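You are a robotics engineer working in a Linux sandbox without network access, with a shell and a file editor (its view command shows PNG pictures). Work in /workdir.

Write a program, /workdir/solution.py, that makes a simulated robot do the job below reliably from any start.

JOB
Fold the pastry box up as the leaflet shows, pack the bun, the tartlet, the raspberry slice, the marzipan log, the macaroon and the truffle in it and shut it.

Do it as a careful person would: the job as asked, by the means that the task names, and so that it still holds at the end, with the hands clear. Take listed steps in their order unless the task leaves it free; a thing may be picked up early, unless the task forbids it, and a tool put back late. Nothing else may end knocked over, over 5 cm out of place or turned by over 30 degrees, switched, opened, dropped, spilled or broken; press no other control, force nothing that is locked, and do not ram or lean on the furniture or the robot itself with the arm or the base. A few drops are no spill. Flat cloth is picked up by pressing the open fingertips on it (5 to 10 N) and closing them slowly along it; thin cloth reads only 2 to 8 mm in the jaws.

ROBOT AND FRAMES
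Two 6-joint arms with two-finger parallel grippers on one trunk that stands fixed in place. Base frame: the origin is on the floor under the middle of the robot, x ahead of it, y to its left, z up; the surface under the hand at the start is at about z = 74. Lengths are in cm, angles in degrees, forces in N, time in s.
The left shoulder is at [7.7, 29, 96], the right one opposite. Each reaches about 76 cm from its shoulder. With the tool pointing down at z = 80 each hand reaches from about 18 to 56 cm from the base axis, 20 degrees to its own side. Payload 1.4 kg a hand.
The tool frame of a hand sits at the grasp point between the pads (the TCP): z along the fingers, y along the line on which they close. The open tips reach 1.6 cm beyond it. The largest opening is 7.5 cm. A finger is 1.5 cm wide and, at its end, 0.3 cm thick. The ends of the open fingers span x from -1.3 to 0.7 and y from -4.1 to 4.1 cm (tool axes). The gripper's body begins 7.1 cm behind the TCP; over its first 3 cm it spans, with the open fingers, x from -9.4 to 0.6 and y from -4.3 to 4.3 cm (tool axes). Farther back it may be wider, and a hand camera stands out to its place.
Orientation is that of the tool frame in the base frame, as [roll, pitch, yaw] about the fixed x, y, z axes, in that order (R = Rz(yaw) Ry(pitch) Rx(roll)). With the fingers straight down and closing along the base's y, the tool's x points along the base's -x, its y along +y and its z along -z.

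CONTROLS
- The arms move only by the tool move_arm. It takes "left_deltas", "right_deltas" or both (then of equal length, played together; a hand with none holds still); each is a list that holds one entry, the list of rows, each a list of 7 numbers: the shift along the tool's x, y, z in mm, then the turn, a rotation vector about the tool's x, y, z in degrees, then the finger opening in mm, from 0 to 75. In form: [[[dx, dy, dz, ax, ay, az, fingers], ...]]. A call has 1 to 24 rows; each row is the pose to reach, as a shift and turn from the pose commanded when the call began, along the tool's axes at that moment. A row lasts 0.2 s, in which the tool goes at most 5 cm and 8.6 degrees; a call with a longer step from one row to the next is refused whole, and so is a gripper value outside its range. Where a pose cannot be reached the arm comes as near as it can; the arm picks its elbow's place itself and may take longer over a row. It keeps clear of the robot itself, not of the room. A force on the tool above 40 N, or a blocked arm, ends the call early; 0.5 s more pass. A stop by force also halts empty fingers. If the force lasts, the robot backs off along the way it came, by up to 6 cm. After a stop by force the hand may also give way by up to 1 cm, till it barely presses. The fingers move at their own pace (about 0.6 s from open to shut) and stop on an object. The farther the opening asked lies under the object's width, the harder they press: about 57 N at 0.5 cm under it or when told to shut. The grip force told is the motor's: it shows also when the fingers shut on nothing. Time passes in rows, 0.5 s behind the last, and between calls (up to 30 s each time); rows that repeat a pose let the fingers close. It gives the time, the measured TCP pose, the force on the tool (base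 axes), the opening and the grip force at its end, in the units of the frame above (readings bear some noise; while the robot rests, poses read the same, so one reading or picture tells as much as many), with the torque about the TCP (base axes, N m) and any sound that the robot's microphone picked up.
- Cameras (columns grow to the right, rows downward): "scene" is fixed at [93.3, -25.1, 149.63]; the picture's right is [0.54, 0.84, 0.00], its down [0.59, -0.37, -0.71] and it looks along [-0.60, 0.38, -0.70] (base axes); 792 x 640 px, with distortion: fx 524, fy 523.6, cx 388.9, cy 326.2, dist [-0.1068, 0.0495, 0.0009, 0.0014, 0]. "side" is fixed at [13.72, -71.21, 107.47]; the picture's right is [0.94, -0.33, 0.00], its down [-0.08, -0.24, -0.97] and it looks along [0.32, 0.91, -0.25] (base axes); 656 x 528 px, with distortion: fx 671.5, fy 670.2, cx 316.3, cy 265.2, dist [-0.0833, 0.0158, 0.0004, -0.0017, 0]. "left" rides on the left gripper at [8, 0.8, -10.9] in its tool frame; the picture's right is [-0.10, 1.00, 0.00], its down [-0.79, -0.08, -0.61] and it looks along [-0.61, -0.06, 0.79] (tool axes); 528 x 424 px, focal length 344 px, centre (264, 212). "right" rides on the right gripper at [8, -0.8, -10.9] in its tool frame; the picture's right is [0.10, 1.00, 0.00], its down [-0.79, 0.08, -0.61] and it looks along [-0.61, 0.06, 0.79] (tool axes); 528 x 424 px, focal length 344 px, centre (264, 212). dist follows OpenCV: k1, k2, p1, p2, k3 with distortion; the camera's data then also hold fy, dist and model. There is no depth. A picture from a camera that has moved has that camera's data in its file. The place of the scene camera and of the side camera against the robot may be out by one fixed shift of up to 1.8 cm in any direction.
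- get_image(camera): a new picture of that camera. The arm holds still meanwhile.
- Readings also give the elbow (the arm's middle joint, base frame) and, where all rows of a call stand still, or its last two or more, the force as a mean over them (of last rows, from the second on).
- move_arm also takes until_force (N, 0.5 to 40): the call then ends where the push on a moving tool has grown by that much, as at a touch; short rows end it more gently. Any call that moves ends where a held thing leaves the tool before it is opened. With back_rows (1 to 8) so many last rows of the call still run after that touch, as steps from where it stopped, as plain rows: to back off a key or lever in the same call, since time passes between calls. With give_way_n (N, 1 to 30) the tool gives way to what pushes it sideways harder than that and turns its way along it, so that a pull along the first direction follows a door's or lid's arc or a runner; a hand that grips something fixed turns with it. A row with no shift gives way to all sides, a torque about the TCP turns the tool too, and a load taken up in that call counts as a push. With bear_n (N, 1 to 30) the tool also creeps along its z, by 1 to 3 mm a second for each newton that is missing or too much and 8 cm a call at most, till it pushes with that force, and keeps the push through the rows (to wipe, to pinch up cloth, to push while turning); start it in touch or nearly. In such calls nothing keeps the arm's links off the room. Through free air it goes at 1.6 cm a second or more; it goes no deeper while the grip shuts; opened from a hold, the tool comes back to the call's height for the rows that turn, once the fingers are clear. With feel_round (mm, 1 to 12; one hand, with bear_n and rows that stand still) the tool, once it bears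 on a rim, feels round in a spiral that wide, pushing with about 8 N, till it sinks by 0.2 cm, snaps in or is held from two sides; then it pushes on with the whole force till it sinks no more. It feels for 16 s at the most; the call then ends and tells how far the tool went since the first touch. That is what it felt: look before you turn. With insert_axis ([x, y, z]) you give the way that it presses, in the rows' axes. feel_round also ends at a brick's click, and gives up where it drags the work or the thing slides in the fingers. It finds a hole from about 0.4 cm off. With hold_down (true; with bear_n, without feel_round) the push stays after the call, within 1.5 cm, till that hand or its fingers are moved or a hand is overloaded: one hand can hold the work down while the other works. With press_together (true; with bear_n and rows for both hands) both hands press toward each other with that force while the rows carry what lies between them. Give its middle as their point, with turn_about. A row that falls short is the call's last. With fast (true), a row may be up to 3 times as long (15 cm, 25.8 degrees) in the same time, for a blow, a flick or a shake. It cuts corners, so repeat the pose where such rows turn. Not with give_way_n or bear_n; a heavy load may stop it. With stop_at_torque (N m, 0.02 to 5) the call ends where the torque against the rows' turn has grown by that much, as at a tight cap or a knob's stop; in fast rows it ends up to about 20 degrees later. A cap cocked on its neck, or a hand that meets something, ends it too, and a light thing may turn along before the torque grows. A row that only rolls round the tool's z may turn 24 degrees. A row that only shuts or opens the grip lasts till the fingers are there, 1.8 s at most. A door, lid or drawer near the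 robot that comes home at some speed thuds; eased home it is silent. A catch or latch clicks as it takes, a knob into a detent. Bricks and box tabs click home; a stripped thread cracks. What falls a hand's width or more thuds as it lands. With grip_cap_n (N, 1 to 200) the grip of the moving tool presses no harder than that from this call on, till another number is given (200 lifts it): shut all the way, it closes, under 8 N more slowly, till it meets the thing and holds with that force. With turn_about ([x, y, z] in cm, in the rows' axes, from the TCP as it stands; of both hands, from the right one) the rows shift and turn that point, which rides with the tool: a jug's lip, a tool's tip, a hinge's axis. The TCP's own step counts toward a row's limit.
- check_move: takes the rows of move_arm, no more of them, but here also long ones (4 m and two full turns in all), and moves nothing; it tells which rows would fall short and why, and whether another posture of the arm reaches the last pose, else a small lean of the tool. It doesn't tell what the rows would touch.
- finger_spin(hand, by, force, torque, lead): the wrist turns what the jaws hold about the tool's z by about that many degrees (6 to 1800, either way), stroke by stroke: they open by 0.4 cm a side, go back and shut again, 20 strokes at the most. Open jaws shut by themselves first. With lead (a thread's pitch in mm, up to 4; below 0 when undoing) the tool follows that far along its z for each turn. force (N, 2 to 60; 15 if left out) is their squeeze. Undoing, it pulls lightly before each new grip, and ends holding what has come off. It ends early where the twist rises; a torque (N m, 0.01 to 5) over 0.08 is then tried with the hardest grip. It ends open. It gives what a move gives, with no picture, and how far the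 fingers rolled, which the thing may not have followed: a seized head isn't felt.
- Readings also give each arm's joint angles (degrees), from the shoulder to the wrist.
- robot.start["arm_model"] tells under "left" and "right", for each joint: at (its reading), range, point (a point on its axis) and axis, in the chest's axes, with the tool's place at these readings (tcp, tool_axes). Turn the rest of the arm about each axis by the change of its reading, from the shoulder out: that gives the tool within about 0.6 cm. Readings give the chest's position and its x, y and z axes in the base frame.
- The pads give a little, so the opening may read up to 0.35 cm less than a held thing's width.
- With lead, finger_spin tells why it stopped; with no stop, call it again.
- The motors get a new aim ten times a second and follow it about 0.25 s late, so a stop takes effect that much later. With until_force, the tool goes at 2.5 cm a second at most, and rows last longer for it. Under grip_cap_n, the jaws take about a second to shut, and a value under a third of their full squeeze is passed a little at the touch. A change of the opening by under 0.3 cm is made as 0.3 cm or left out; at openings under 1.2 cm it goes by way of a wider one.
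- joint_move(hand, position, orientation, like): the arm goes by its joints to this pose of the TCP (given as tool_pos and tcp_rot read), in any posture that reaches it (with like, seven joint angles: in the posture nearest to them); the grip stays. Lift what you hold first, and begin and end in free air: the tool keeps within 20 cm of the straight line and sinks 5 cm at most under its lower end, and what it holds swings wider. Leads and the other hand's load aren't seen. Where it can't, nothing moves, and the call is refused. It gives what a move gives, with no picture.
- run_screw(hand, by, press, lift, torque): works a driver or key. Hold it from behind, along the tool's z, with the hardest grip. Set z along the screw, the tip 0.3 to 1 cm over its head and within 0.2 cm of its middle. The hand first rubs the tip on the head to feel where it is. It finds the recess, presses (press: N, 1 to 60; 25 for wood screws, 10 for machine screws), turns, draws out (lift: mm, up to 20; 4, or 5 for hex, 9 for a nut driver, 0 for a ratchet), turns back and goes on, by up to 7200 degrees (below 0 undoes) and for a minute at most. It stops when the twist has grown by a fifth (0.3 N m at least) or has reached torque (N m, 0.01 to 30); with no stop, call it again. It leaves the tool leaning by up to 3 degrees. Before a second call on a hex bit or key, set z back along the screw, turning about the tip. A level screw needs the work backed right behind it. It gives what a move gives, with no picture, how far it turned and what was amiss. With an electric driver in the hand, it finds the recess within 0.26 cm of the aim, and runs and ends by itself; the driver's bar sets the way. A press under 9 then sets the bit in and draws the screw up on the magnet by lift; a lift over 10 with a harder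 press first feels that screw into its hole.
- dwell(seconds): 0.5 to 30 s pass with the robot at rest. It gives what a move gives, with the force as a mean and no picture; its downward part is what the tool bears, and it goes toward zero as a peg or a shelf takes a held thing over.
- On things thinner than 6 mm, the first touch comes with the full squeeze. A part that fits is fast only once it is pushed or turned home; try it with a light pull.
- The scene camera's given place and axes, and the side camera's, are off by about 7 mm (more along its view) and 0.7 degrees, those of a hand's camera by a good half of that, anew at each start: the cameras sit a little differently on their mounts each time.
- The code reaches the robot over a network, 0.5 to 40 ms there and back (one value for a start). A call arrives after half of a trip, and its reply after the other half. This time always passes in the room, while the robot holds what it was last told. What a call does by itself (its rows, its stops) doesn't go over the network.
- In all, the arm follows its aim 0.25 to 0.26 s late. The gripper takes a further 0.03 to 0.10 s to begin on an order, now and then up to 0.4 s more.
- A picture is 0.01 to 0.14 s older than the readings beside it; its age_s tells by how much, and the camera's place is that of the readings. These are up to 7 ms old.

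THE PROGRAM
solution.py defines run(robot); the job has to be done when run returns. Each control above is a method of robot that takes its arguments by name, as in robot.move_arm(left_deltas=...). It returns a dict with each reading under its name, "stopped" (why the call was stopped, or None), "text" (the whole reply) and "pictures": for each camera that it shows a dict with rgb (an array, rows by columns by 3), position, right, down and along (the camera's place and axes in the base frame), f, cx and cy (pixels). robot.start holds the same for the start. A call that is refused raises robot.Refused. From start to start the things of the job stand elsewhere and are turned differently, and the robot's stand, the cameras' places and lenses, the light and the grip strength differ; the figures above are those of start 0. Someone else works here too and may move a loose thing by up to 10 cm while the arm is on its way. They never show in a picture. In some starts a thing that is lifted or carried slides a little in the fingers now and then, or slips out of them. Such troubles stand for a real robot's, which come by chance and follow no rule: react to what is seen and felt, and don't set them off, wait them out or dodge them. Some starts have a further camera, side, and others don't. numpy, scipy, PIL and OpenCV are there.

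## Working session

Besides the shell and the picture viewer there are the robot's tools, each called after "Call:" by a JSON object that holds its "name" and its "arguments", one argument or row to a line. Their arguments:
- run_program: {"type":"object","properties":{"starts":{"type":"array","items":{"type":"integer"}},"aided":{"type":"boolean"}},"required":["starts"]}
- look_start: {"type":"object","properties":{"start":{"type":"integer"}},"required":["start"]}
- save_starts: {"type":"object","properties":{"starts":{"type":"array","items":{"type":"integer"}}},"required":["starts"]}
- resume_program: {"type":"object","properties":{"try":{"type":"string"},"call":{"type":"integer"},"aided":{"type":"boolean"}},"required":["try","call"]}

Start 0 reads:
t: 0.0
left_tool_pos: [30.96, 12.48, 95.34]
left_tcp_rot: [-179.6, 0.3, 179.8]
left_force: [0.4, -0.7, 0.2]
left_wrist_torque: [0.0, -0.03, -0.01]
left_opening: 7.51
left_grasp_force: 0.1
left_joint angles: [30.7, 15.1, 0.0, 93.5, 71.0, 89.8, 30.5]
left_elbow: [13.6, 25.5, 121.48]
right_tool_pos: [37.73, -19.45, 95.31]
right_tcp_rot: [179.8, 0.0, 180.0]
right_force: [-0.5, 0.2, -0.3]
right_wrist_torque: [-0.01, 0.0, 0.04]
right_opening: 7.51
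right_grasp_force: 0.0
right_joint angles: [16.2, 23.2, 0.0, 82.6, 74.1, 89.8, 16.2]
right_elbow: [17.9, -26.5, 120.3]
chest position: [0.0, 0.01, 95.98]
chest axes: [[1.0, -0.0004, 0.0], [0.0004, 1.0, 0.0], [0.0, 0.0, 1.0]]
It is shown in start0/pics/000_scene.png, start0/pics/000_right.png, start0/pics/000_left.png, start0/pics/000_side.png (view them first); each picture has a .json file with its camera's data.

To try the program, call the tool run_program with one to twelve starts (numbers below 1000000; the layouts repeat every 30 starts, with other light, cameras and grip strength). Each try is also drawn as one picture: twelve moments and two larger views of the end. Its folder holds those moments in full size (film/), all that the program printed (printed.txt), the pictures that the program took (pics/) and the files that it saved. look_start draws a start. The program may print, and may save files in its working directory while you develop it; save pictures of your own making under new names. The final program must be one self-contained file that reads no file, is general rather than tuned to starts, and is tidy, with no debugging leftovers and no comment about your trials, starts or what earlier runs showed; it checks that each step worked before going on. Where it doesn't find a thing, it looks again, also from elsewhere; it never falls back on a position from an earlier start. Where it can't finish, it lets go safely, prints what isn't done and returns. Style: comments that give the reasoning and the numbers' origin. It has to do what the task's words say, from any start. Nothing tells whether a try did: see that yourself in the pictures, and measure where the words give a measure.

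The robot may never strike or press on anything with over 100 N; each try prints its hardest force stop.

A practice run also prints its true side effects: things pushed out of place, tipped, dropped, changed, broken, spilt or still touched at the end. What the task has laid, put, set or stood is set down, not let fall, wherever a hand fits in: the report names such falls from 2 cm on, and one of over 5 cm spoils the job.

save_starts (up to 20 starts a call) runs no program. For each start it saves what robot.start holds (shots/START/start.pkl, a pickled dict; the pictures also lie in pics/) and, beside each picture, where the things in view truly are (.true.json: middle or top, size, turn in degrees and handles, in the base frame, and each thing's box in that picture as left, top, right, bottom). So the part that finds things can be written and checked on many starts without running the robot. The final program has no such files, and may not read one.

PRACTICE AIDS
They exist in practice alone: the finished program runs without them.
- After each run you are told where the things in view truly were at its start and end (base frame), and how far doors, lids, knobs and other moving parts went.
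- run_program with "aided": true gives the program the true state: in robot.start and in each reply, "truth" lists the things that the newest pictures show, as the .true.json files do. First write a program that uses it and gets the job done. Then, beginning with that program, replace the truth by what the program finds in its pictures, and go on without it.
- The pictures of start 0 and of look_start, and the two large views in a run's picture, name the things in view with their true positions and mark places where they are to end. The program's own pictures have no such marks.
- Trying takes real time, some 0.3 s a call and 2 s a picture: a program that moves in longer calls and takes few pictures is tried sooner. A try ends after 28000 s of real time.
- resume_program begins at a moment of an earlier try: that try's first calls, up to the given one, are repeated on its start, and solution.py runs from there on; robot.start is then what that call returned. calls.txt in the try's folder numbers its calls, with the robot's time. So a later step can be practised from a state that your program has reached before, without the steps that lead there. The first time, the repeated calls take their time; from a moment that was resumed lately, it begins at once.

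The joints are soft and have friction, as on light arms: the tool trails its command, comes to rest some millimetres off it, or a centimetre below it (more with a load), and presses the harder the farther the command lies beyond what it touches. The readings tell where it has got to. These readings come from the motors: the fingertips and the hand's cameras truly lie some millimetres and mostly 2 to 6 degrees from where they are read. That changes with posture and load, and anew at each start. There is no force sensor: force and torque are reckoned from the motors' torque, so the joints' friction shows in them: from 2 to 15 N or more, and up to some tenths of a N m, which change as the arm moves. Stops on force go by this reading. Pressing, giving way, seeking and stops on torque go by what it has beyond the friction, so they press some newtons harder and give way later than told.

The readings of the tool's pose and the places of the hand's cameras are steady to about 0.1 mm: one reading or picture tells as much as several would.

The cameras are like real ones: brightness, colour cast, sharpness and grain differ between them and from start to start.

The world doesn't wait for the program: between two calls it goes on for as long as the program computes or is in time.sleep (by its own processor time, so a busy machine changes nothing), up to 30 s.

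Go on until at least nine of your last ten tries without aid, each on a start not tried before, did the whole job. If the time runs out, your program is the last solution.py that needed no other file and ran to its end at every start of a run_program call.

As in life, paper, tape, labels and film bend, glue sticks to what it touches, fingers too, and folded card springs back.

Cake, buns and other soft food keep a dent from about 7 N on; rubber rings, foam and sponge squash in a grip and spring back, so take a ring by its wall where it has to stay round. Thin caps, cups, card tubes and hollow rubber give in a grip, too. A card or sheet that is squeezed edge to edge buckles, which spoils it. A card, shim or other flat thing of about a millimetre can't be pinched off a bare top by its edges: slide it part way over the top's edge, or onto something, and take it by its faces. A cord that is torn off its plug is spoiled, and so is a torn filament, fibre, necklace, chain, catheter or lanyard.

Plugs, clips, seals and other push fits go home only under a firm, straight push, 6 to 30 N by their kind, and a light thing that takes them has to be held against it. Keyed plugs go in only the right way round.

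```bash
cd /workdir; ls -laR . | head -50; cat start0/pics/*.json; nproc; free -g; python3 -c "import cv2, numpy, scipy; print(cv2.__version__, numpy.__version__, scipy.__version__)"
```

```text
.:
total 16
drwxr-xr-x  4 agent agent 4096 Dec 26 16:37 .
drwxr-xr-x 22 root  root  4096 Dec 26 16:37 ..
drwxr-xr-x  2 agent agent 4096 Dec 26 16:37 pics
drwxr-xr-x  3 agent agent 4096 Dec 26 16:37 start0

./pics:
total 8
drwxr-xr-x 2 agent agent 4096 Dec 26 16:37 .
drwxr-xr-x 4 agent agent 4096 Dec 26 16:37 ..

./start0:
total 12
drwxr-xr-x 3 agent agent 4096 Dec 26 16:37 .
drwxr-xr-x 4 agent agent 4096 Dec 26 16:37 ..
drwxr-xr-x 2 agent agent 4096 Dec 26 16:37 pics

./start0/pics:
total 2004
drwxr-xr-x 2 agent agent   4096 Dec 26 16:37 .
drwxr-xr-x 3 agent agent   4096 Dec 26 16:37 ..
-rw-r--r-- 1 agent agent    196 Jan  1  1970 000_left.json
-rw-r--r-- 1 agent agent 325484 Jan  1  1970 000_left.png
-rw-r--r-- 1 agent agent    195 Jan  1  1970 000_right.json
-rw-r--r-- 1 agent agent 305412 Jan  1  1970 000_right.png
-rw-r--r-- 1 agent agent    271 Jan  1  1970 000_scene.json
-rw-r--r-- 1 agent agent 860295 Jan  1  1970 000_scene.png
-rw-r--r-- 1 agent agent    276 Jan  1  1970 000_side.json
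-rw-r--r-- 1 agent agent 527946 Jan  1  1970 000_side.png
{"position": [22.88, 13.38, 106.23], "right": [0.1009, 0.9948, -0.0066], "down": [0.7834, -0.0754, 0.617], "along": [0.6133, -0.0675, -0.787], "f": 344.1, "cx": 264.0, "cy": 212.0, "age_s": 0.047}{"position": [29.66, -20.3, 106.32], "right": [-0.0971, 0.9953, 0.0041], "down": [0.7872, 0.0743, 0.6122], "along": [0.609, 0.0627, -0.7907], "f": 344.1, "cx": 264.0, "cy": 212.0, "age_s": 0.028}{"position": [93.3, -25.1, 149.63], "right": [0.5356, 0.8444, 0.0], "down": [0.591, -0.3749, -0.7143], "along": [-0.6032, 0.3826, -0.6999], "f": 524.0, "cx": 388.9, "cy": 326.2, "fy": 523.6, "dist": [-0.1068, 0.0495, 0.0009, 0.0014, 0], "model": "radial", "age_s": 0.106}{"position": [13.72, -71.21, 107.47], "right": [0.9435, -0.3314, 0.0], "down": [-0.0835, -0.2377, -0.9677], "along": [0.3207, 0.9131, -0.2519], "f": 671.5, "cx": 316.3, "cy": 265.2, "fy": 670.2, "dist": [-0.0833, 0.0158, 0.0004, -0.0017, 0], "model": "radial", "age_s": 0.109}2
               total        used        free      shared  buff/cache   available
Mem:               3           0           3           0           0           3
Swap:              0           0           0
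4.12.0 2.3.5 1.16.1
```

View /workdir/start0/pics/000_scene.png

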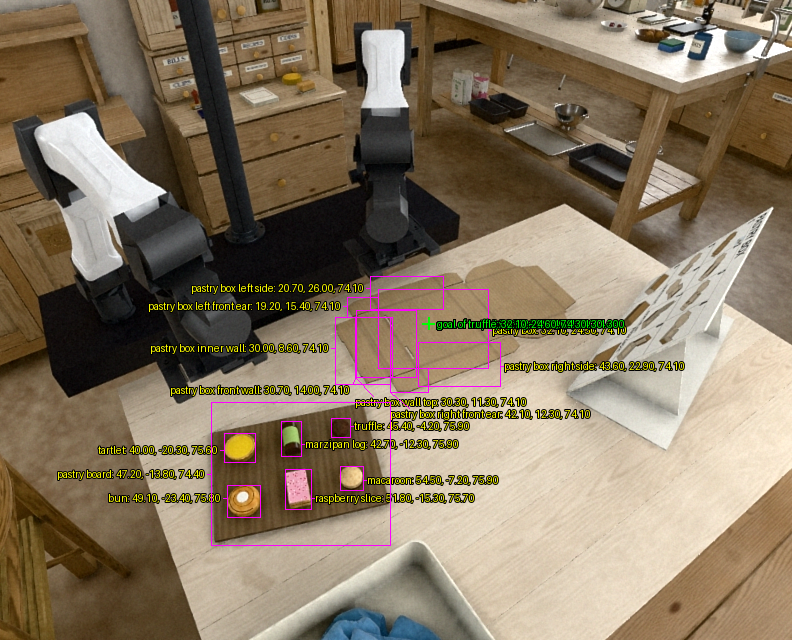

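View /workdir/start0/pics/000_right.png

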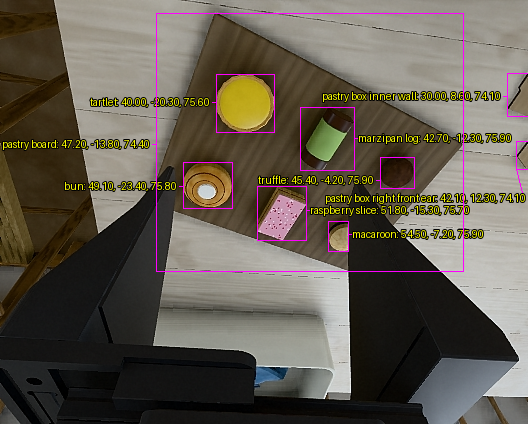

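View /workdir/start0/pics/000_left.png

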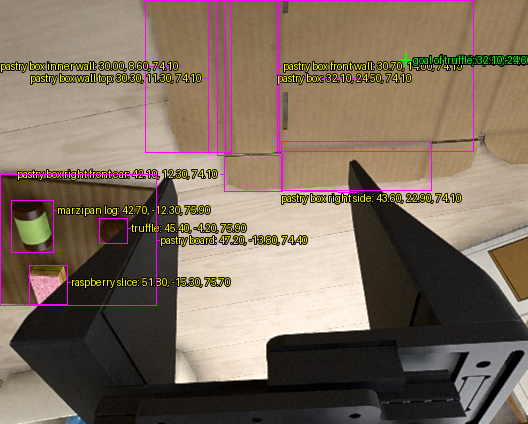

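View /workdir/start0/pics/000_side.png

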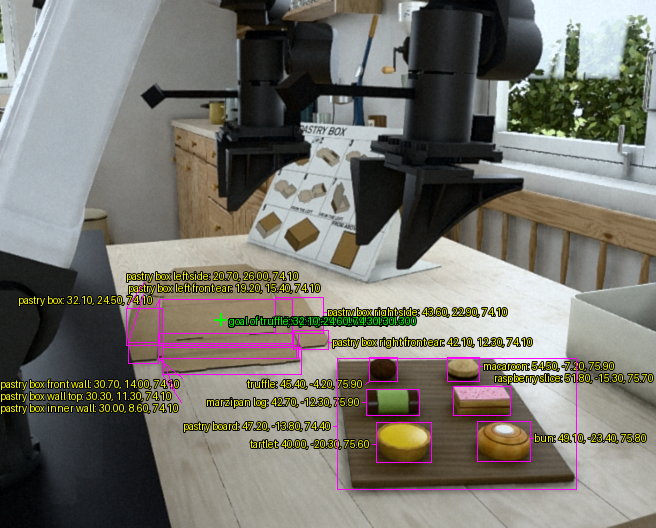

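Call:
{"name": "save_starts", "arguments": {
  "starts": [0,1,2,3,4,5,6,7,8,9,10,11,12,13,14,15,16,17,18,19]
}}

```text
shots/0: start.pkl, pics/000_scene.true.json, pics/000_right.true.json, pics/000_left.true.json, pics/000_side.true.json
shots/1: start.pkl, pics/000_scene.true.json, pics/000_right.true.json, pics/000_left.true.json, pics/000_side.true.json
shots/2: start.pkl, pics/000_scene.true.json, pics/000_right.true.json, pics/000_left.true.json, pics/000_side.true.json
shots/3: start.pkl, pics/000_scene.true.json, pics/000_right.true.json, pics/000_left.true.json, pics/000_side.true.json
shots/4: start.pkl, pics/000_scene.true.json, pics/000_right.true.json, pics/000_left.true.json, pics/000_side.true.json
shots/5: start.pkl, pics/000_scene.true.json, pics/000_right.true.json, pics/000_left.true.json, pics/000_side.true.json
shots/6: start.pkl, pics/000_scene.true.json, pics/000_right.true.json, pics/000_left.true.json, pics/000_side.true.json
shots/7: start.pkl, pics/000_scene.true.json, pics/000_right.true.json, pics/000_left.true.json, pics/000_side.true.json
shots/8: start.pkl, pics/000_scene.true.json, pics/000_right.true.json, pics/000_left.true.json, pics/000_side.true.json
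shots/9: start.pkl, pics/000_scene.true.json, pics/000_right.true.json, pics/000_left.true.json, pics/000_side.true.json
shots/10: start.pkl, pics/000_scene.true.json, pics/000_right.true.json, pics/000_left.true.json, pics/000_side.true.json
shots/11: start.pkl, pics/000_scene.true.json, pics/000_right.true.json, pics/000_left.true.json, pics/000_side.true.json
shots/12: start.pkl, pics/000_scene.true.json, pics/000_right.true.json, pics/000_left.true.json, pics/000_side.true.json
shots/13: start.pkl, pics/000_scene.true.json, pics/000_right.true.json, pics/000_left.true.json, pics/000_side.true.json
shots/14: start.pkl, pics/000_scene.true.json, pics/000_right.true.json, pics/000_left.true.json, pics/000_side.true.json
shots/15: start.pkl, pics/000_scene.true.json, pics/000_right.true.json, pics/000_left.true.json, pics/000_side.true.json
shots/16: start.pkl, pics/000_scene.true.json, pics/000_right.true.json, pics/000_left.true.json, pics/000_side.true.json
shots/17: start.pkl, pics/000_scene.true.json, pics/000_right.true.json, pics/000_left.true.json, pics/000_side.true.json
shots/18: start.pkl, pics/000_scene.true.json, pics/000_right.true.json, pics/000_left.true.json, pics/000_side.true.json
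shots/19: start.pkl, pics/000_scene.true.json, pics/000_right.true.json, pics/000_left.true.json, pics/000_side.true.json
```

Call:
{"name": "save_starts", "arguments": {
  "starts": [20,21,22,23,24,25,26,27,28,29]
}}

```text
shots/20: start.pkl, pics/000_scene.true.json, pics/000_right.true.json, pics/000_left.true.json, pics/000_side.true.json
shots/21: start.pkl, pics/000_scene.true.json, pics/000_right.true.json, pics/000_left.true.json, pics/000_side.true.json
shots/22: start.pkl, pics/000_scene.true.json, pics/000_right.true.json, pics/000_left.true.json, pics/000_side.true.json
shots/23: start.pkl, pics/000_scene.true.json, pics/000_right.true.json, pics/000_left.true.json, pics/000_side.true.json
shots/24: start.pkl, pics/000_scene.true.json, pics/000_right.true.json, pics/000_left.true.json, pics/000_side.true.json
shots/25: start.pkl, pics/000_scene.true.json, pics/000_right.true.json, pics/000_left.true.json, pics/000_side.true.json
shots/26: start.pkl, pics/000_scene.true.json, pics/000_right.true.json, pics/000_left.true.json, pics/000_side.true.json
shots/27: start.pkl, pics/000_scene.true.json, pics/000_right.true.json, pics/000_left.true.json, pics/000_side.true.json
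shots/28: start.pkl, pics/000_scene.true.json, pics/000_right.true.json, pics/000_left.true.json, pics/000_side.true.json
shots/29: start.pkl, pics/000_scene.true.json, pics/000_right.true.json, pics/000_left.true.json, pics/000_side.true.json
```

```bash
cd /workdir; ls shots/0 shots/0/pics; cat shots/0/pics/000_scene.true.json; python3 -c "
import pickle
d=pickle.load(open('shots/0/start.pkl','rb'))
for k,v in d.items():
    if k=='pictures':
        for c,p in v.items(): print(c,{a:(b if a!='rgb' else b.shape) for a,b in p.items()})
    else: print(k,repr(v))
"
```

```text
shots/0:
pics
start.pkl

shots/0/pics:
000_left.json
000_left.png
000_left.true.json
000_right.json
000_right.png
000_right.true.json
000_scene.json
000_scene.png
000_scene.true.json
000_side.json
000_side.png
000_side.true.json
{"time_s": 0.0, "things": [{"name": "pastry box", "centre": [32.1, 24.5, 74.1], "size": [18.3, 16.3, 0.3], "yaw": -8.0, "tilt": 0, "foot_top_z": [74.0, 74.3], "box": [378, 289, 488, 368]}, {"name": "bun", "centre": [49.1, -23.4, 75.8], "size": [5.0, 5.0, 2.0], "yaw": 162.0, "tilt": 0, "foot_top_z": [74.8, 76.8], "box": [227, 485, 260, 517]}, {"name": "pastry box inside", "top": [32.1, 24.6, 74.3], "size": [15.6, 12.6], "yaw": -8.0}, {"name": "tartlet", "centre": [40.0, -20.3, 75.6], "size": [5.0, 5.0, 1.6], "yaw": 162.0, "tilt": 0, "foot_top_z": [74.8, 76.4], "box": [224, 433, 255, 462]}, {"name": "raspberry slice", "centre": [51.8, -15.3, 75.7], "size": [5.4, 3.2, 1.8], "yaw": 162.0, "tilt": 0, "foot_top_z": [74.8, 76.6], "box": [285, 469, 311, 509]}, {"name": "marzipan log", "centre": [42.7, -12.3, 75.9], "size": [5.4, 2.6, 2.2], "yaw": 162.0, "tilt": 0, "foot_top_z": [74.8, 77.0], "box": [281, 421, 301, 456]}, {"name": "macaroon", "centre": [54.5, -7.2, 75.9], "size": [3.8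, 3.8, 2.2], "yaw": 162.0, "tilt": 0, "foot_top_z": [74.8, 77.0], "box": [340, 466, 363, 490]}, {"name": "truffle", "centre": [45.4, -4.2, 75.9], "size": [3.3, 3.3, 2.2], "yaw": 162.0, "tilt": 0, "foot_top_z": [74.8, 77.0], "box": [331, 418, 350, 437]}, {"name": "pastry box front wall", "centre": [30.7, 14.0, 74.1], "moves": "turns", "axis": [-0.99, 0.14, 0.0], "pivot": [31.0, 16.4, 74.1], "now": -0.0, "shut_open": [90.0, 0.0], "box": [356, 310, 416, 377]}, {"name": "pastry box wall top", "centre": [30.3, 11.3, 74.1], "moves": "turns", "axis": [-0.99, 0.14, 0.0], "pivot": [30.4, 11.6, 74.1], "now": -0.0, "shut_open": [90.0, 0.0], "box": [355, 317, 392, 377]}, {"name": "pastry box inner wall", "centre": [30.0, 8.6, 74.1], "handles": [[29.8, 7.1, 74.1]], "moves": "turns", "axis": [-0.99, 0.14, 0.0], "pivot": [30.3, 11.0, 74.1], "now": -0.0, "shut_open": [90.0, 0.0], "box": [335, 317, 390, 384]}, {"name": "pastry box right front ear", "centre": [42.1, 12.3, 74.1], "handles": [[41.4, 10.1, 74.1]], "moves": "turns", "axis": [-0.99, 0.14, 0.0], "pivot": [42.6, 15.1, 74.1], "now": -0.0, "shut_open": [90.0, 0.0], "box": [390, 368, 428, 392]}, {"name": "pastry board", "centre": [47.2, -13.8, 74.4], "size": [20.0, 27.0, 0.8], "yaw": 162.0, "tilt": 0, "foot_top_z": [74.0, 74.8], "box": [211, 402, 390, 545]}, {"name": "pastry box left front ear", "centre": [19.2, 15.4, 74.1], "handles": [[19.9, 13.0, 74.1]], "moves": "turns", "axis": [-0.99, 0.14, 0.0], "pivot": [19.6, 18.3, 74.1], "now": -0.0, "shut_open": [90.0, 0.0], "box": [347, 297, 378, 317]}, {"name": "pastry box right side", "centre": [43.6, 22.9, 74.1], "moves": "turns", "axis": [-0.14, -0.99, 0.0], "pivot": [41.2, 23.2, 74.1], "now": 0.0, "shut_open": [90.0, 0.0], "box": [418, 342, 500, 386]}, {"name": "pastry box left side",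 "centre": [20.7, 26.0, 74.1], "moves": "turns", "axis": [0.14, 0.99, 0.0], "pivot": [23.1, 25.7, 74.1], "now": 0.0, "shut_open": [90.0, 0.0], "box": [370, 276, 443, 309]}]}stopped None
text 't: 0.0\nleft_tool_pos: [30.96, 12.48, 95.34]\nleft_tcp_rot: [-179.6, 0.3, 179.8]\nleft_force: [0.4, -0.7, 0.2]\nleft_wrist_torque: [0.0, -0.03, -0.01]\nleft_opening: 7.51\nleft_grasp_force: 0.1\nleft_joint angles: [30.7, 15.1, 0.0, 93.5, 71.0, 89.8, 30.5]\nleft_elbow: [13.6, 25.5, 121.48]\nright_tool_pos: [37.73, -19.45, 95.31]\nright_tcp_rot: [179.8, 0.0, 180.0]\nright_force: [-0.5, 0.2, -0.3]\nright_wrist_torque: [-0.01, 0.0, 0.04]\nright_opening: 7.51\nright_grasp_force: 0.0\nright_joint angles: [16.2, 23.2, 0.0, 82.6, 74.1, 89.8, 16.2]\nright_elbow: [17.9, -26.5, 120.3]\nchest position: [0.0, 0.01, 95.98]\nchest axes: [[1.0, -0.0004, 0.0], [0.0004, 1.0, 0.0], [0.0, 0.0, 1.0]]'
t 0.0
left_tool_pos [30.96, 12.48, 95.34]
left_tcp_rot [-179.6, 0.3, 179.8]
left_force [0.4, -0.7, 0.2]
left_wrist_torque [0.0, -0.03, -0.01]
left_opening 7.51
left_grasp_force 0.1
left_joint angles [30.7, 15.1, 0.0, 93.5, 71.0, 89.8, 30.5]
left_elbow [13.6, 25.5, 121.48]
right_tool_pos [37.73, -19.45, 95.31]
right_tcp_rot [179.8, 0.0, 180.0]
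right_force [-0.5, 0.2, -0.3]
right_wrist_torque [-0.01, 0.0, 0.04]
right_opening 7.51
right_grasp_force 0.0
right_joint angles [16.2, 23.2, 0.0, 82.6, 74.1, 89.8, 16.2]
right_elbow [17.9, -26.5, 120.3]
chest position [0.0, 0.01, 95.98]
chest axes [[1.0, -0.0004, 0.0], [0.0004, 1.0, 0.0], [0.0, 0.0, 1.0]]
scene {'position': array([ 93.3 , -25.1 , 149.63]), 'right': array([0.5356, 0.8444, 0.    ]), 'down': array([ 0.591 , -0.3749, -0.7143]), 'along': array([-0.6032,  0.3826, -0.6999]), 'f': 524.0, 'cx': 388.9, 'cy': 326.2, 'fy': 523.6, 'dist': array([-0.1068,  0.0495,  0.0009,  0.0014,  0.    ]), 'model': 'radial', 'age_s': 0.106, 'rgb': (640, 792, 3)}
right {'position': array([ 29.66, -20.3 , 106.32]), 'right': array([-0.0971,  0.9953,  0.0041]), 'down': array([0.7872, 0.0743, 0.6122]), 'along': array([ 0.609 ,  0.0627, -0.7907]), 'f': 344.1, 'cx': 264.0, 'cy': 212.0, 'age_s': 0.028, 'rgb': (424, 528, 3)}
left {'position': array([ 22.88,  13.38, 106.23]), 'right': array([ 0.1009,  0.9948, -0.0066]), 'down': array([ 0.7834, -0.0754,  0.617 ]), 'along': array([ 0.6133, -0.0675, -0.787 ]), 'f': 344.1, 'cx': 264.0, 'cy': 212.0, 'age_s': 0.047, 'rgb': (424, 528, 3)}
side {'position': array([ 13.72, -71.21, 107.47]), 'right': array([ 0.9435, -0.3314,  0.    ]), 'down': array([-0.0835, -0.2377, -0.9677]), 'along': array([ 0.3207,  0.9131, -0.2519]), 'f': 671.5, 'cx': 316.3, 'cy': 265.2, 'fy': 670.2, 'dist': array([-0.0833,  0.0158,  0.0004, -0.0017,  0.    ]), 'model': 'radial', 'age_s': 0.109, 'rgb': (528, 656, 3)}
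arm_model {'left': {'at': [30.72, 15.05, 0.0, 93.5, 70.97, 89.76, 30.53], 'range': [[-148.0, 173.0], [-88.0, 118.0], [0.0, 0.0], [2.0, 175.0], [-88.0, 88.0], [2.0, 178.0], [-118.0, 118.0]], 'point': [[6.0, 30.0, -4.09], [7.72, 28.98, 0.0], [7.72, 28.98, 0.0], [13.61, 25.47, 25.49], [35.22, 12.63, 23.39], [38.67, 10.59, 16.02], [35.29, 12.58, 12.46]], 'axis': [[0.0, 0.0, -1.0], [0.5109, 0.8597, 0.0], [0.0, 0.0, 0.0], [0.5109, 0.8597, 0.0], [0.5109, 0.8597, 0.0], [0.8596, -0.5109, 0.0082], [-0.0049, 0.0078, 1.0]], 'slides': [False, False, False, False, False, False, False], 'tcp': [30.96, 12.49, -0.66], 'tool_axes': [[-1.0, 0.0034, -0.005], [0.0034, 1.0, -0.0078], [0.0049, -0.0078, -1.0]]}, 'right': {'at': [16.19, 23.24, 0.0, 82.61, 74.12, 89.78, 16.19], 'range': [[-148.0, 173.0], [-88.0, 118.0], [0.0, 0.0], [2.0, 175.0], [-88.0, 88.0], [2.0, 178.0], [-118.0, 118.0]], 'point': [[6.0, -30.0, -4.09], [7.92, -29.44, 0.0], [7.92, -29.44, 0.0], [17.92, -26.53, 24.26], [42.13, -19.5, 23.34], [45.93, -18.4, 15.94], [42.13, -19.49, 12.41]], 'axis': [[0.0, 0.0, 1.0], [-0.2789, 0.9603, 0.0], [0.0, 0.0, 0.0], [-0.2789, 0.9603, 0.0], [-0.2789, 0.9603, 0.0], [-0.9603, -0.2789, -0.0004], [-0.0007, 0.0038, -1.0]], 'slides': [False, False, False, False, False, False, False], 'tcp': [37.72, -19.44, -0.69], 'tool_axes': [[-1.0, 0.0, 0.0007], [0.0, 1.0, 0.0038], [-0.0007, 0.0038, -1.0]]}}
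```

```bash
cd /workdir; python3 -c "
import json,glob,pickle
for s in range(30):
    th={}
    for f in glob.glob(f'shots/{s}/pics/*.true.json'):
        for t in json.load(open(f))['things']: th[t['name']]=t
    d=pickle.load(open(f'shots/{s}/start.pkl','rb'))
    print(s,'side' in d,'box',th['pastry box']['centre'],th['pastry box']['yaw'],th['pastry box']['size'],'board',th['pastry board']['centre'],th['pastry board']['yaw'],d['left_tool_pos'],d['right_tool_pos'],len(th))
    if s==0: names=set()
    names|=set(th)
print(names)
"
python3 -c "
from PIL import Image
im=Image.open('/workdir/shots/0/pics/000_scene.png'); im.crop((300,180,792,460)).resize((1476,840),Image.LANCZOS).save('/tmp/a.png')
im=Image.open('/workdir/shots/0/pics/000_side.png'); im.crop((220,110,460,300)).resize((1200,950),Image.LANCZOS).save('/tmp/b.png')
"
```

```text
0 False box [32.1, 24.5, 74.1] -8.0 [18.3, 16.3, 0.3] board [47.2, -13.8, 74.4] 162.0 [30.96, 12.48, 95.34] [37.73, -19.45, 95.31] 16Traceback (most recent call last):
  File "<string>", line 8, in <module>
    print(s,'side' in d,'box',th['pastry box']['centre'],th['pastry box']['yaw'],th['pastry box']['size'],'board',th['pastry board']['centre'],th['pastry board']['yaw'],d['left_tool_pos'],d['right_tool_pos'],len(th))
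                                                                                                                  ~~^^^^^^^^^^^^^^^^
KeyError: 'pastry board'
```

View /tmp/a.png

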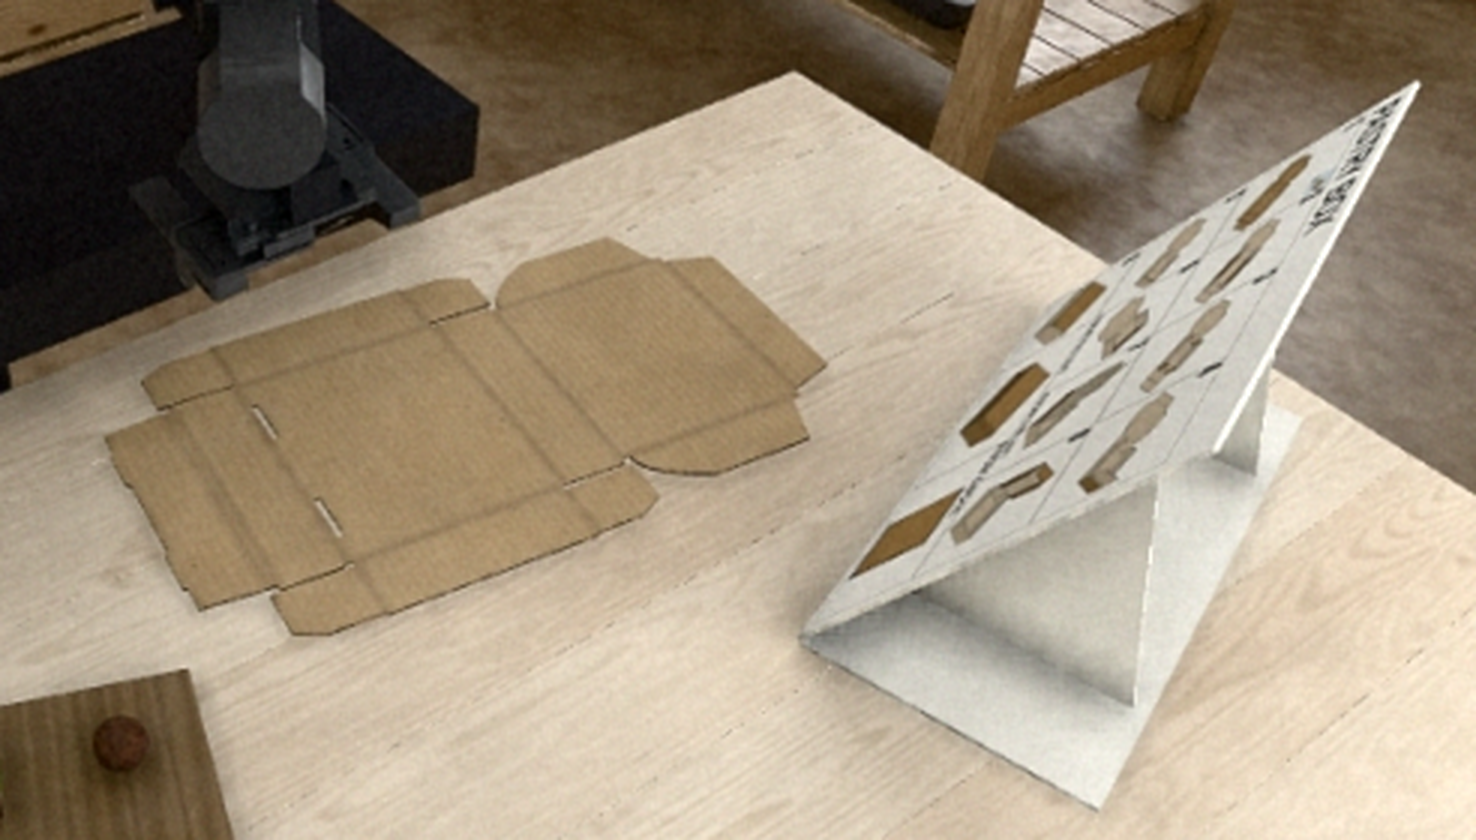

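View /tmp/b.png

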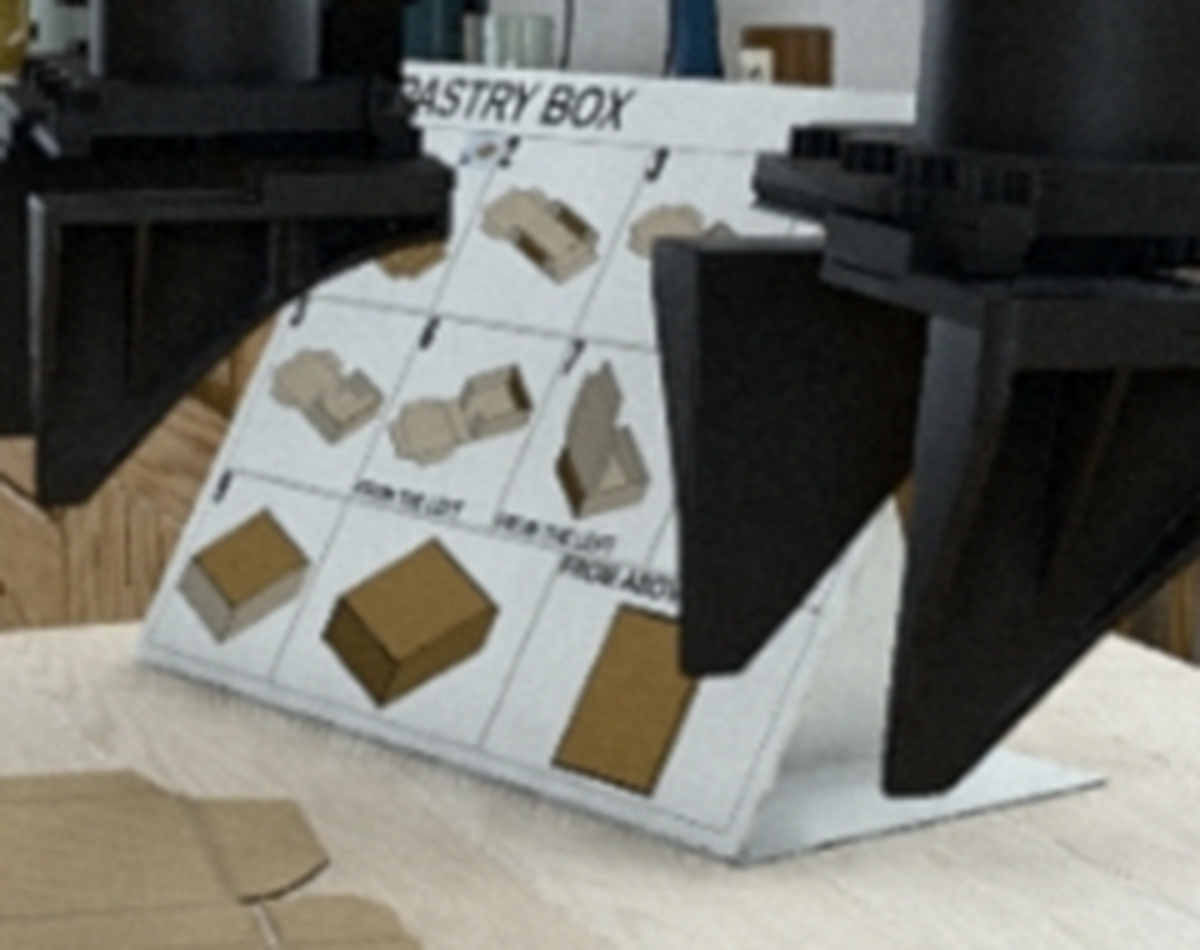

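```bash
cd /workdir; python3 -c "
import json,glob,pickle
names=set()
for s in range(30):
    th={}
    for f in glob.glob(f'shots/{s}/pics/*.true.json'):
        for t in json.load(open(f))['things']: th[t['name']]=t
    d=pickle.load(open(f'shots/{s}/start.pkl','rb'))
    b=th.get('pastry board',{})
    print(s,'side' in d['pictures'],'box',th['pastry box']['centre'],th['pastry box']['yaw'],th['pastry box']['size'],'board',b.get('centre'),b.get('yaw'),d['left_tool_pos'],d['right_tool_pos'],len(th),d['chest position'])
    names|=set(th)
print(names)
"
python3 -c "
from PIL import Image
for k in range(3):
    W=Image.new('RGB',(4*495,3*400))
    for i in range(10):
        im=Image.open(f'/workdir/shots/{k*10+i}/pics/000_scene.png').resize((495,400),Image.LANCZOS)
        W.paste(im,((i%4)*495,(i//4)*400))
    W.save(f'/tmp/m{k}.png')
"
```

```text
0 True box [32.1, 24.5, 74.1] -8.0 [18.3, 16.3, 0.3] board [47.2, -13.8, 74.4] 162.0 [30.96, 12.48, 95.34] [37.73, -19.45, 95.31] 16 [0.0, 0.01, 95.98]
1 True box [43.3, 36.1, 74.1] -12.0 [18.3, 16.3, 0.3] board None None [33.4, 21.15, 99.24] [28.74, -42.79, 95.17] 16 [0.01, 0.01, 96.01]
2 True box [42.6, 13.8, 74.1] -84.0 [18.3, 16.3, 0.3] board [41.4, -19.4, 74.4] -117.0 [27.13, 3.77, 95.3] [22.5, -49.78, 102.6] 16 [0.01, 0.0, 96.0]
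3 True box [37.6, 29.9, 74.1] -104.0 [18.3, 16.3, 0.3] board None None [32.41, 22.35, 95.21] [35.71, -48.67, 95.22] 16 [-0.0, -0.01, 95.99]
4 True box [43.9, 24.2, 74.1] -102.0 [18.3, 16.3, 0.3] board [47.8, -4.1, 74.4] -86.0 [31.0, 11.93, 99.78] [34.08, -50.62, 95.0] 16 [-0.0, 0.0, 95.98]
5 True box [49.2, 13.3, 74.1] 2.0 [18.3, 16.3, 0.3] board [44.6, -20.6, 74.4] -64.0 [31.99, 8.27, 95.31] [30.93, -24.47, 99.17] 16 [-0.01, 0.01, 95.99]
6 True box [38.5, 13.4, 74.1] -102.0 [18.3, 16.3, 0.3] board None None [31.9, 9.55, 95.3] [22.85, -49.66, 98.88] 16 [0.02, -0.01, 95.99]
7 True box [34.0, 19.3, 74.1] 24.0 [18.3, 16.3, 0.3] board None None [26.85, 5.23, 95.36] [22.88, -50.21, 98.58] 16 [0.0, -0.0, 95.99]
8 True box [34.6, 22.0, 74.1] -97.0 [18.3, 16.3, 0.3] board [42.4, -8.7, 74.4] -111.0 [34.56, 18.97, 95.26] [31.25, -11.74, 95.28] 16 [-0.01, 0.0, 96.02]
9 True box [33.6, 20.1, 74.1] -109.0 [18.3, 16.3, 0.3] board [33.7, -25.4, 74.4] -20.0 [27.1, 2.87, 97.71] [34.08, -34.8, 95.32] 16 [0.0, 0.02, 96.01]
10 True box [41.6, 25.3, 74.1] -88.0 [18.3, 16.3, 0.3] board None None [32.25, 22.53, 95.12] [35.7, -47.86, 94.99] 16 [-0.01, -0.0, 95.99]
11 True box [29.8, 14.9, 74.1] -24.0 [18.3, 16.3, 0.3] board [33.6, -28.4, 74.4] 140.0 [27.38, 0.3, 95.43] [26.13, -32.51, 99.7] 16 [-0.01, -0.01, 96.01]
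12 True box [40.7, 25.4, 74.1] -108.0 [18.3, 16.3, 0.3] board None None [37.98, 18.39, 95.26] [29.67, -15.22, 102.18] 16 [0.01, 0.01, 96.01]
13 True box [45.7, 24.9, 74.1] -1.0 [18.3, 16.3, 0.3] board None None [32.41, 8.15, 95.43] [29.95, -55.53, 95.42] 16 [0.0, 0.01, 96.01]
14 True box [41.2, 24.9, 74.1] -86.0 [18.3, 16.3, 0.3] board [33.3, -6.6, 74.4] 9.0 [35.65, 21.35, 95.3] [31.66, -10.19, 95.23] 16 [0.02, 0.02, 95.98]
15 True box [45.1, 24.0, 74.1] -93.0 [18.3, 16.3, 0.3] board None None [30.6, 13.53, 95.21] [33.14, -52.38, 95.29] 16 [0.01, -0.0, 95.98]
16 True box [35.6, 22.9, 74.1] 8.0 [18.3, 16.3, 0.3] board None None [31.61, 10.59, 95.36] [31.48, -53.69, 95.38] 16 [0.0, -0.01, 95.99]
17 True box [40.8, 26.6, 74.1] -99.0 [18.3, 16.3, 0.3] board [39.2, -11.3, 74.4] 162.0 [31.09, 11.87, 95.25] [33.43, -51.44, 95.1] 16 [-0.01, -0.02, 95.99]
18 True box [37.1, 5.6, 74.1] -80.0 [18.3, 16.3, 0.3] board [31.0, -26.6, 74.4] 103.0 [26.79, -4.82, 95.49] [25.12, -34.3, 95.29] 16 [-0.0, 0.0, 95.99]
19 True box [44.1, 20.4, 74.1] 36.0 [18.3, 16.3, 0.3] board [44.9, -13.0, 74.4] 94.0 [31.09, 11.86, 95.35] [30.98, -12.22, 98.32] 16 [-0.01, 0.03, 95.99]
20 True box [42.0, 15.9, 74.1] -92.0 [18.3, 16.3, 0.3] board [46.0, -19.4, 74.4] -35.0 [31.72, 10.49, 95.23] [36.1, -21.46, 95.18] 16 [-0.01, -0.0, 95.99]
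21 True box [30.0, 27.5, 74.1] -27.0 [18.3, 16.3, 0.3] board None None [36.61, 21.18, 95.3] [35.61, -48.03, 95.23] 16 [0.01, 0.01, 96.01]
22 True box [40.8, 15.5, 74.1] -17.0 [18.3, 16.3, 0.3] board [45.3, -20.9, 74.4] -70.0 [26.64, 5.78, 101.08] [32.49, -21.98, 95.34] 16 [0.0, 0.0, 96.01]
23 True box [40.3, 18.9, 74.1] -96.0 [18.3, 16.3, 0.3] board [33.4, -9.0, 74.4] -78.0 [30.62, 13.14, 97.31] [30.48, -12.95, 95.24] 16 [-0.01, -0.01, 95.99]
24 True box [41.5, 37.7, 74.1] 38.0 [18.3, 16.3, 0.3] board None None [32.21, 22.89, 99.95] [35.89, -47.7, 95.23] 16 [0.0, -0.01, 95.99]
25 True box [47.8, 22.2, 74.1] 19.0 [18.3, 16.3, 0.3] board [47.2, -21.0, 74.4] -159.0 [31.95, 9.31, 95.4] [37.04, -23.34, 95.29] 16 [-0.0, 0.01, 96.0]
26 True box [46.3, 25.8, 74.1] 11.0 [18.3, 16.3, 0.3] board [44.7, -7.3, 74.4] 61.0 [29.93, 14.82, 100.49] [27.49, -44.45, 99.57] 16 [-0.0, 0.01, 95.99]
27 True box [44.3, 17.4, 74.1] -90.0 [18.3, 16.3, 0.3] board None None [32.25, 8.27, 95.28] [29.87, -55.59, 95.3] 16 [0.0, -0.0, 96.0]
28 True box [44.1, 26.8, 74.1] 16.0 [18.3, 16.3, 0.3] board None None [30.04, 14.63, 98.77] [34.42, -50.29, 95.38] 16 [-0.0, 0.01, 95.98]
29 True box [41.9, 23.5, 74.1] -96.0 [18.3, 16.3, 0.3] board [31.3, -11.3, 74.4] -7.0 [31.53, 10.84, 95.26] [29.36, -15.89, 101.33] 16 [-0.01, 0.02, 95.99]
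{'pastry box wall top', 'pastry box right front ear', 'pastry board', 'pastry box left front ear', 'pastry box left back ear', 'pastry box right lid wing', 'pastry box back wall', 'pastry box right back ear', 'pastry box inner wall', 'bun', 'raspberry slice', 'macaroon', 'tartlet', 'marzipan log', 'pastry box left side', 'pastry box front wall', 'pastry box left lid wing', 'pastry box', 'pastry box right side', 'truffle', 'pastry box inside'}
```

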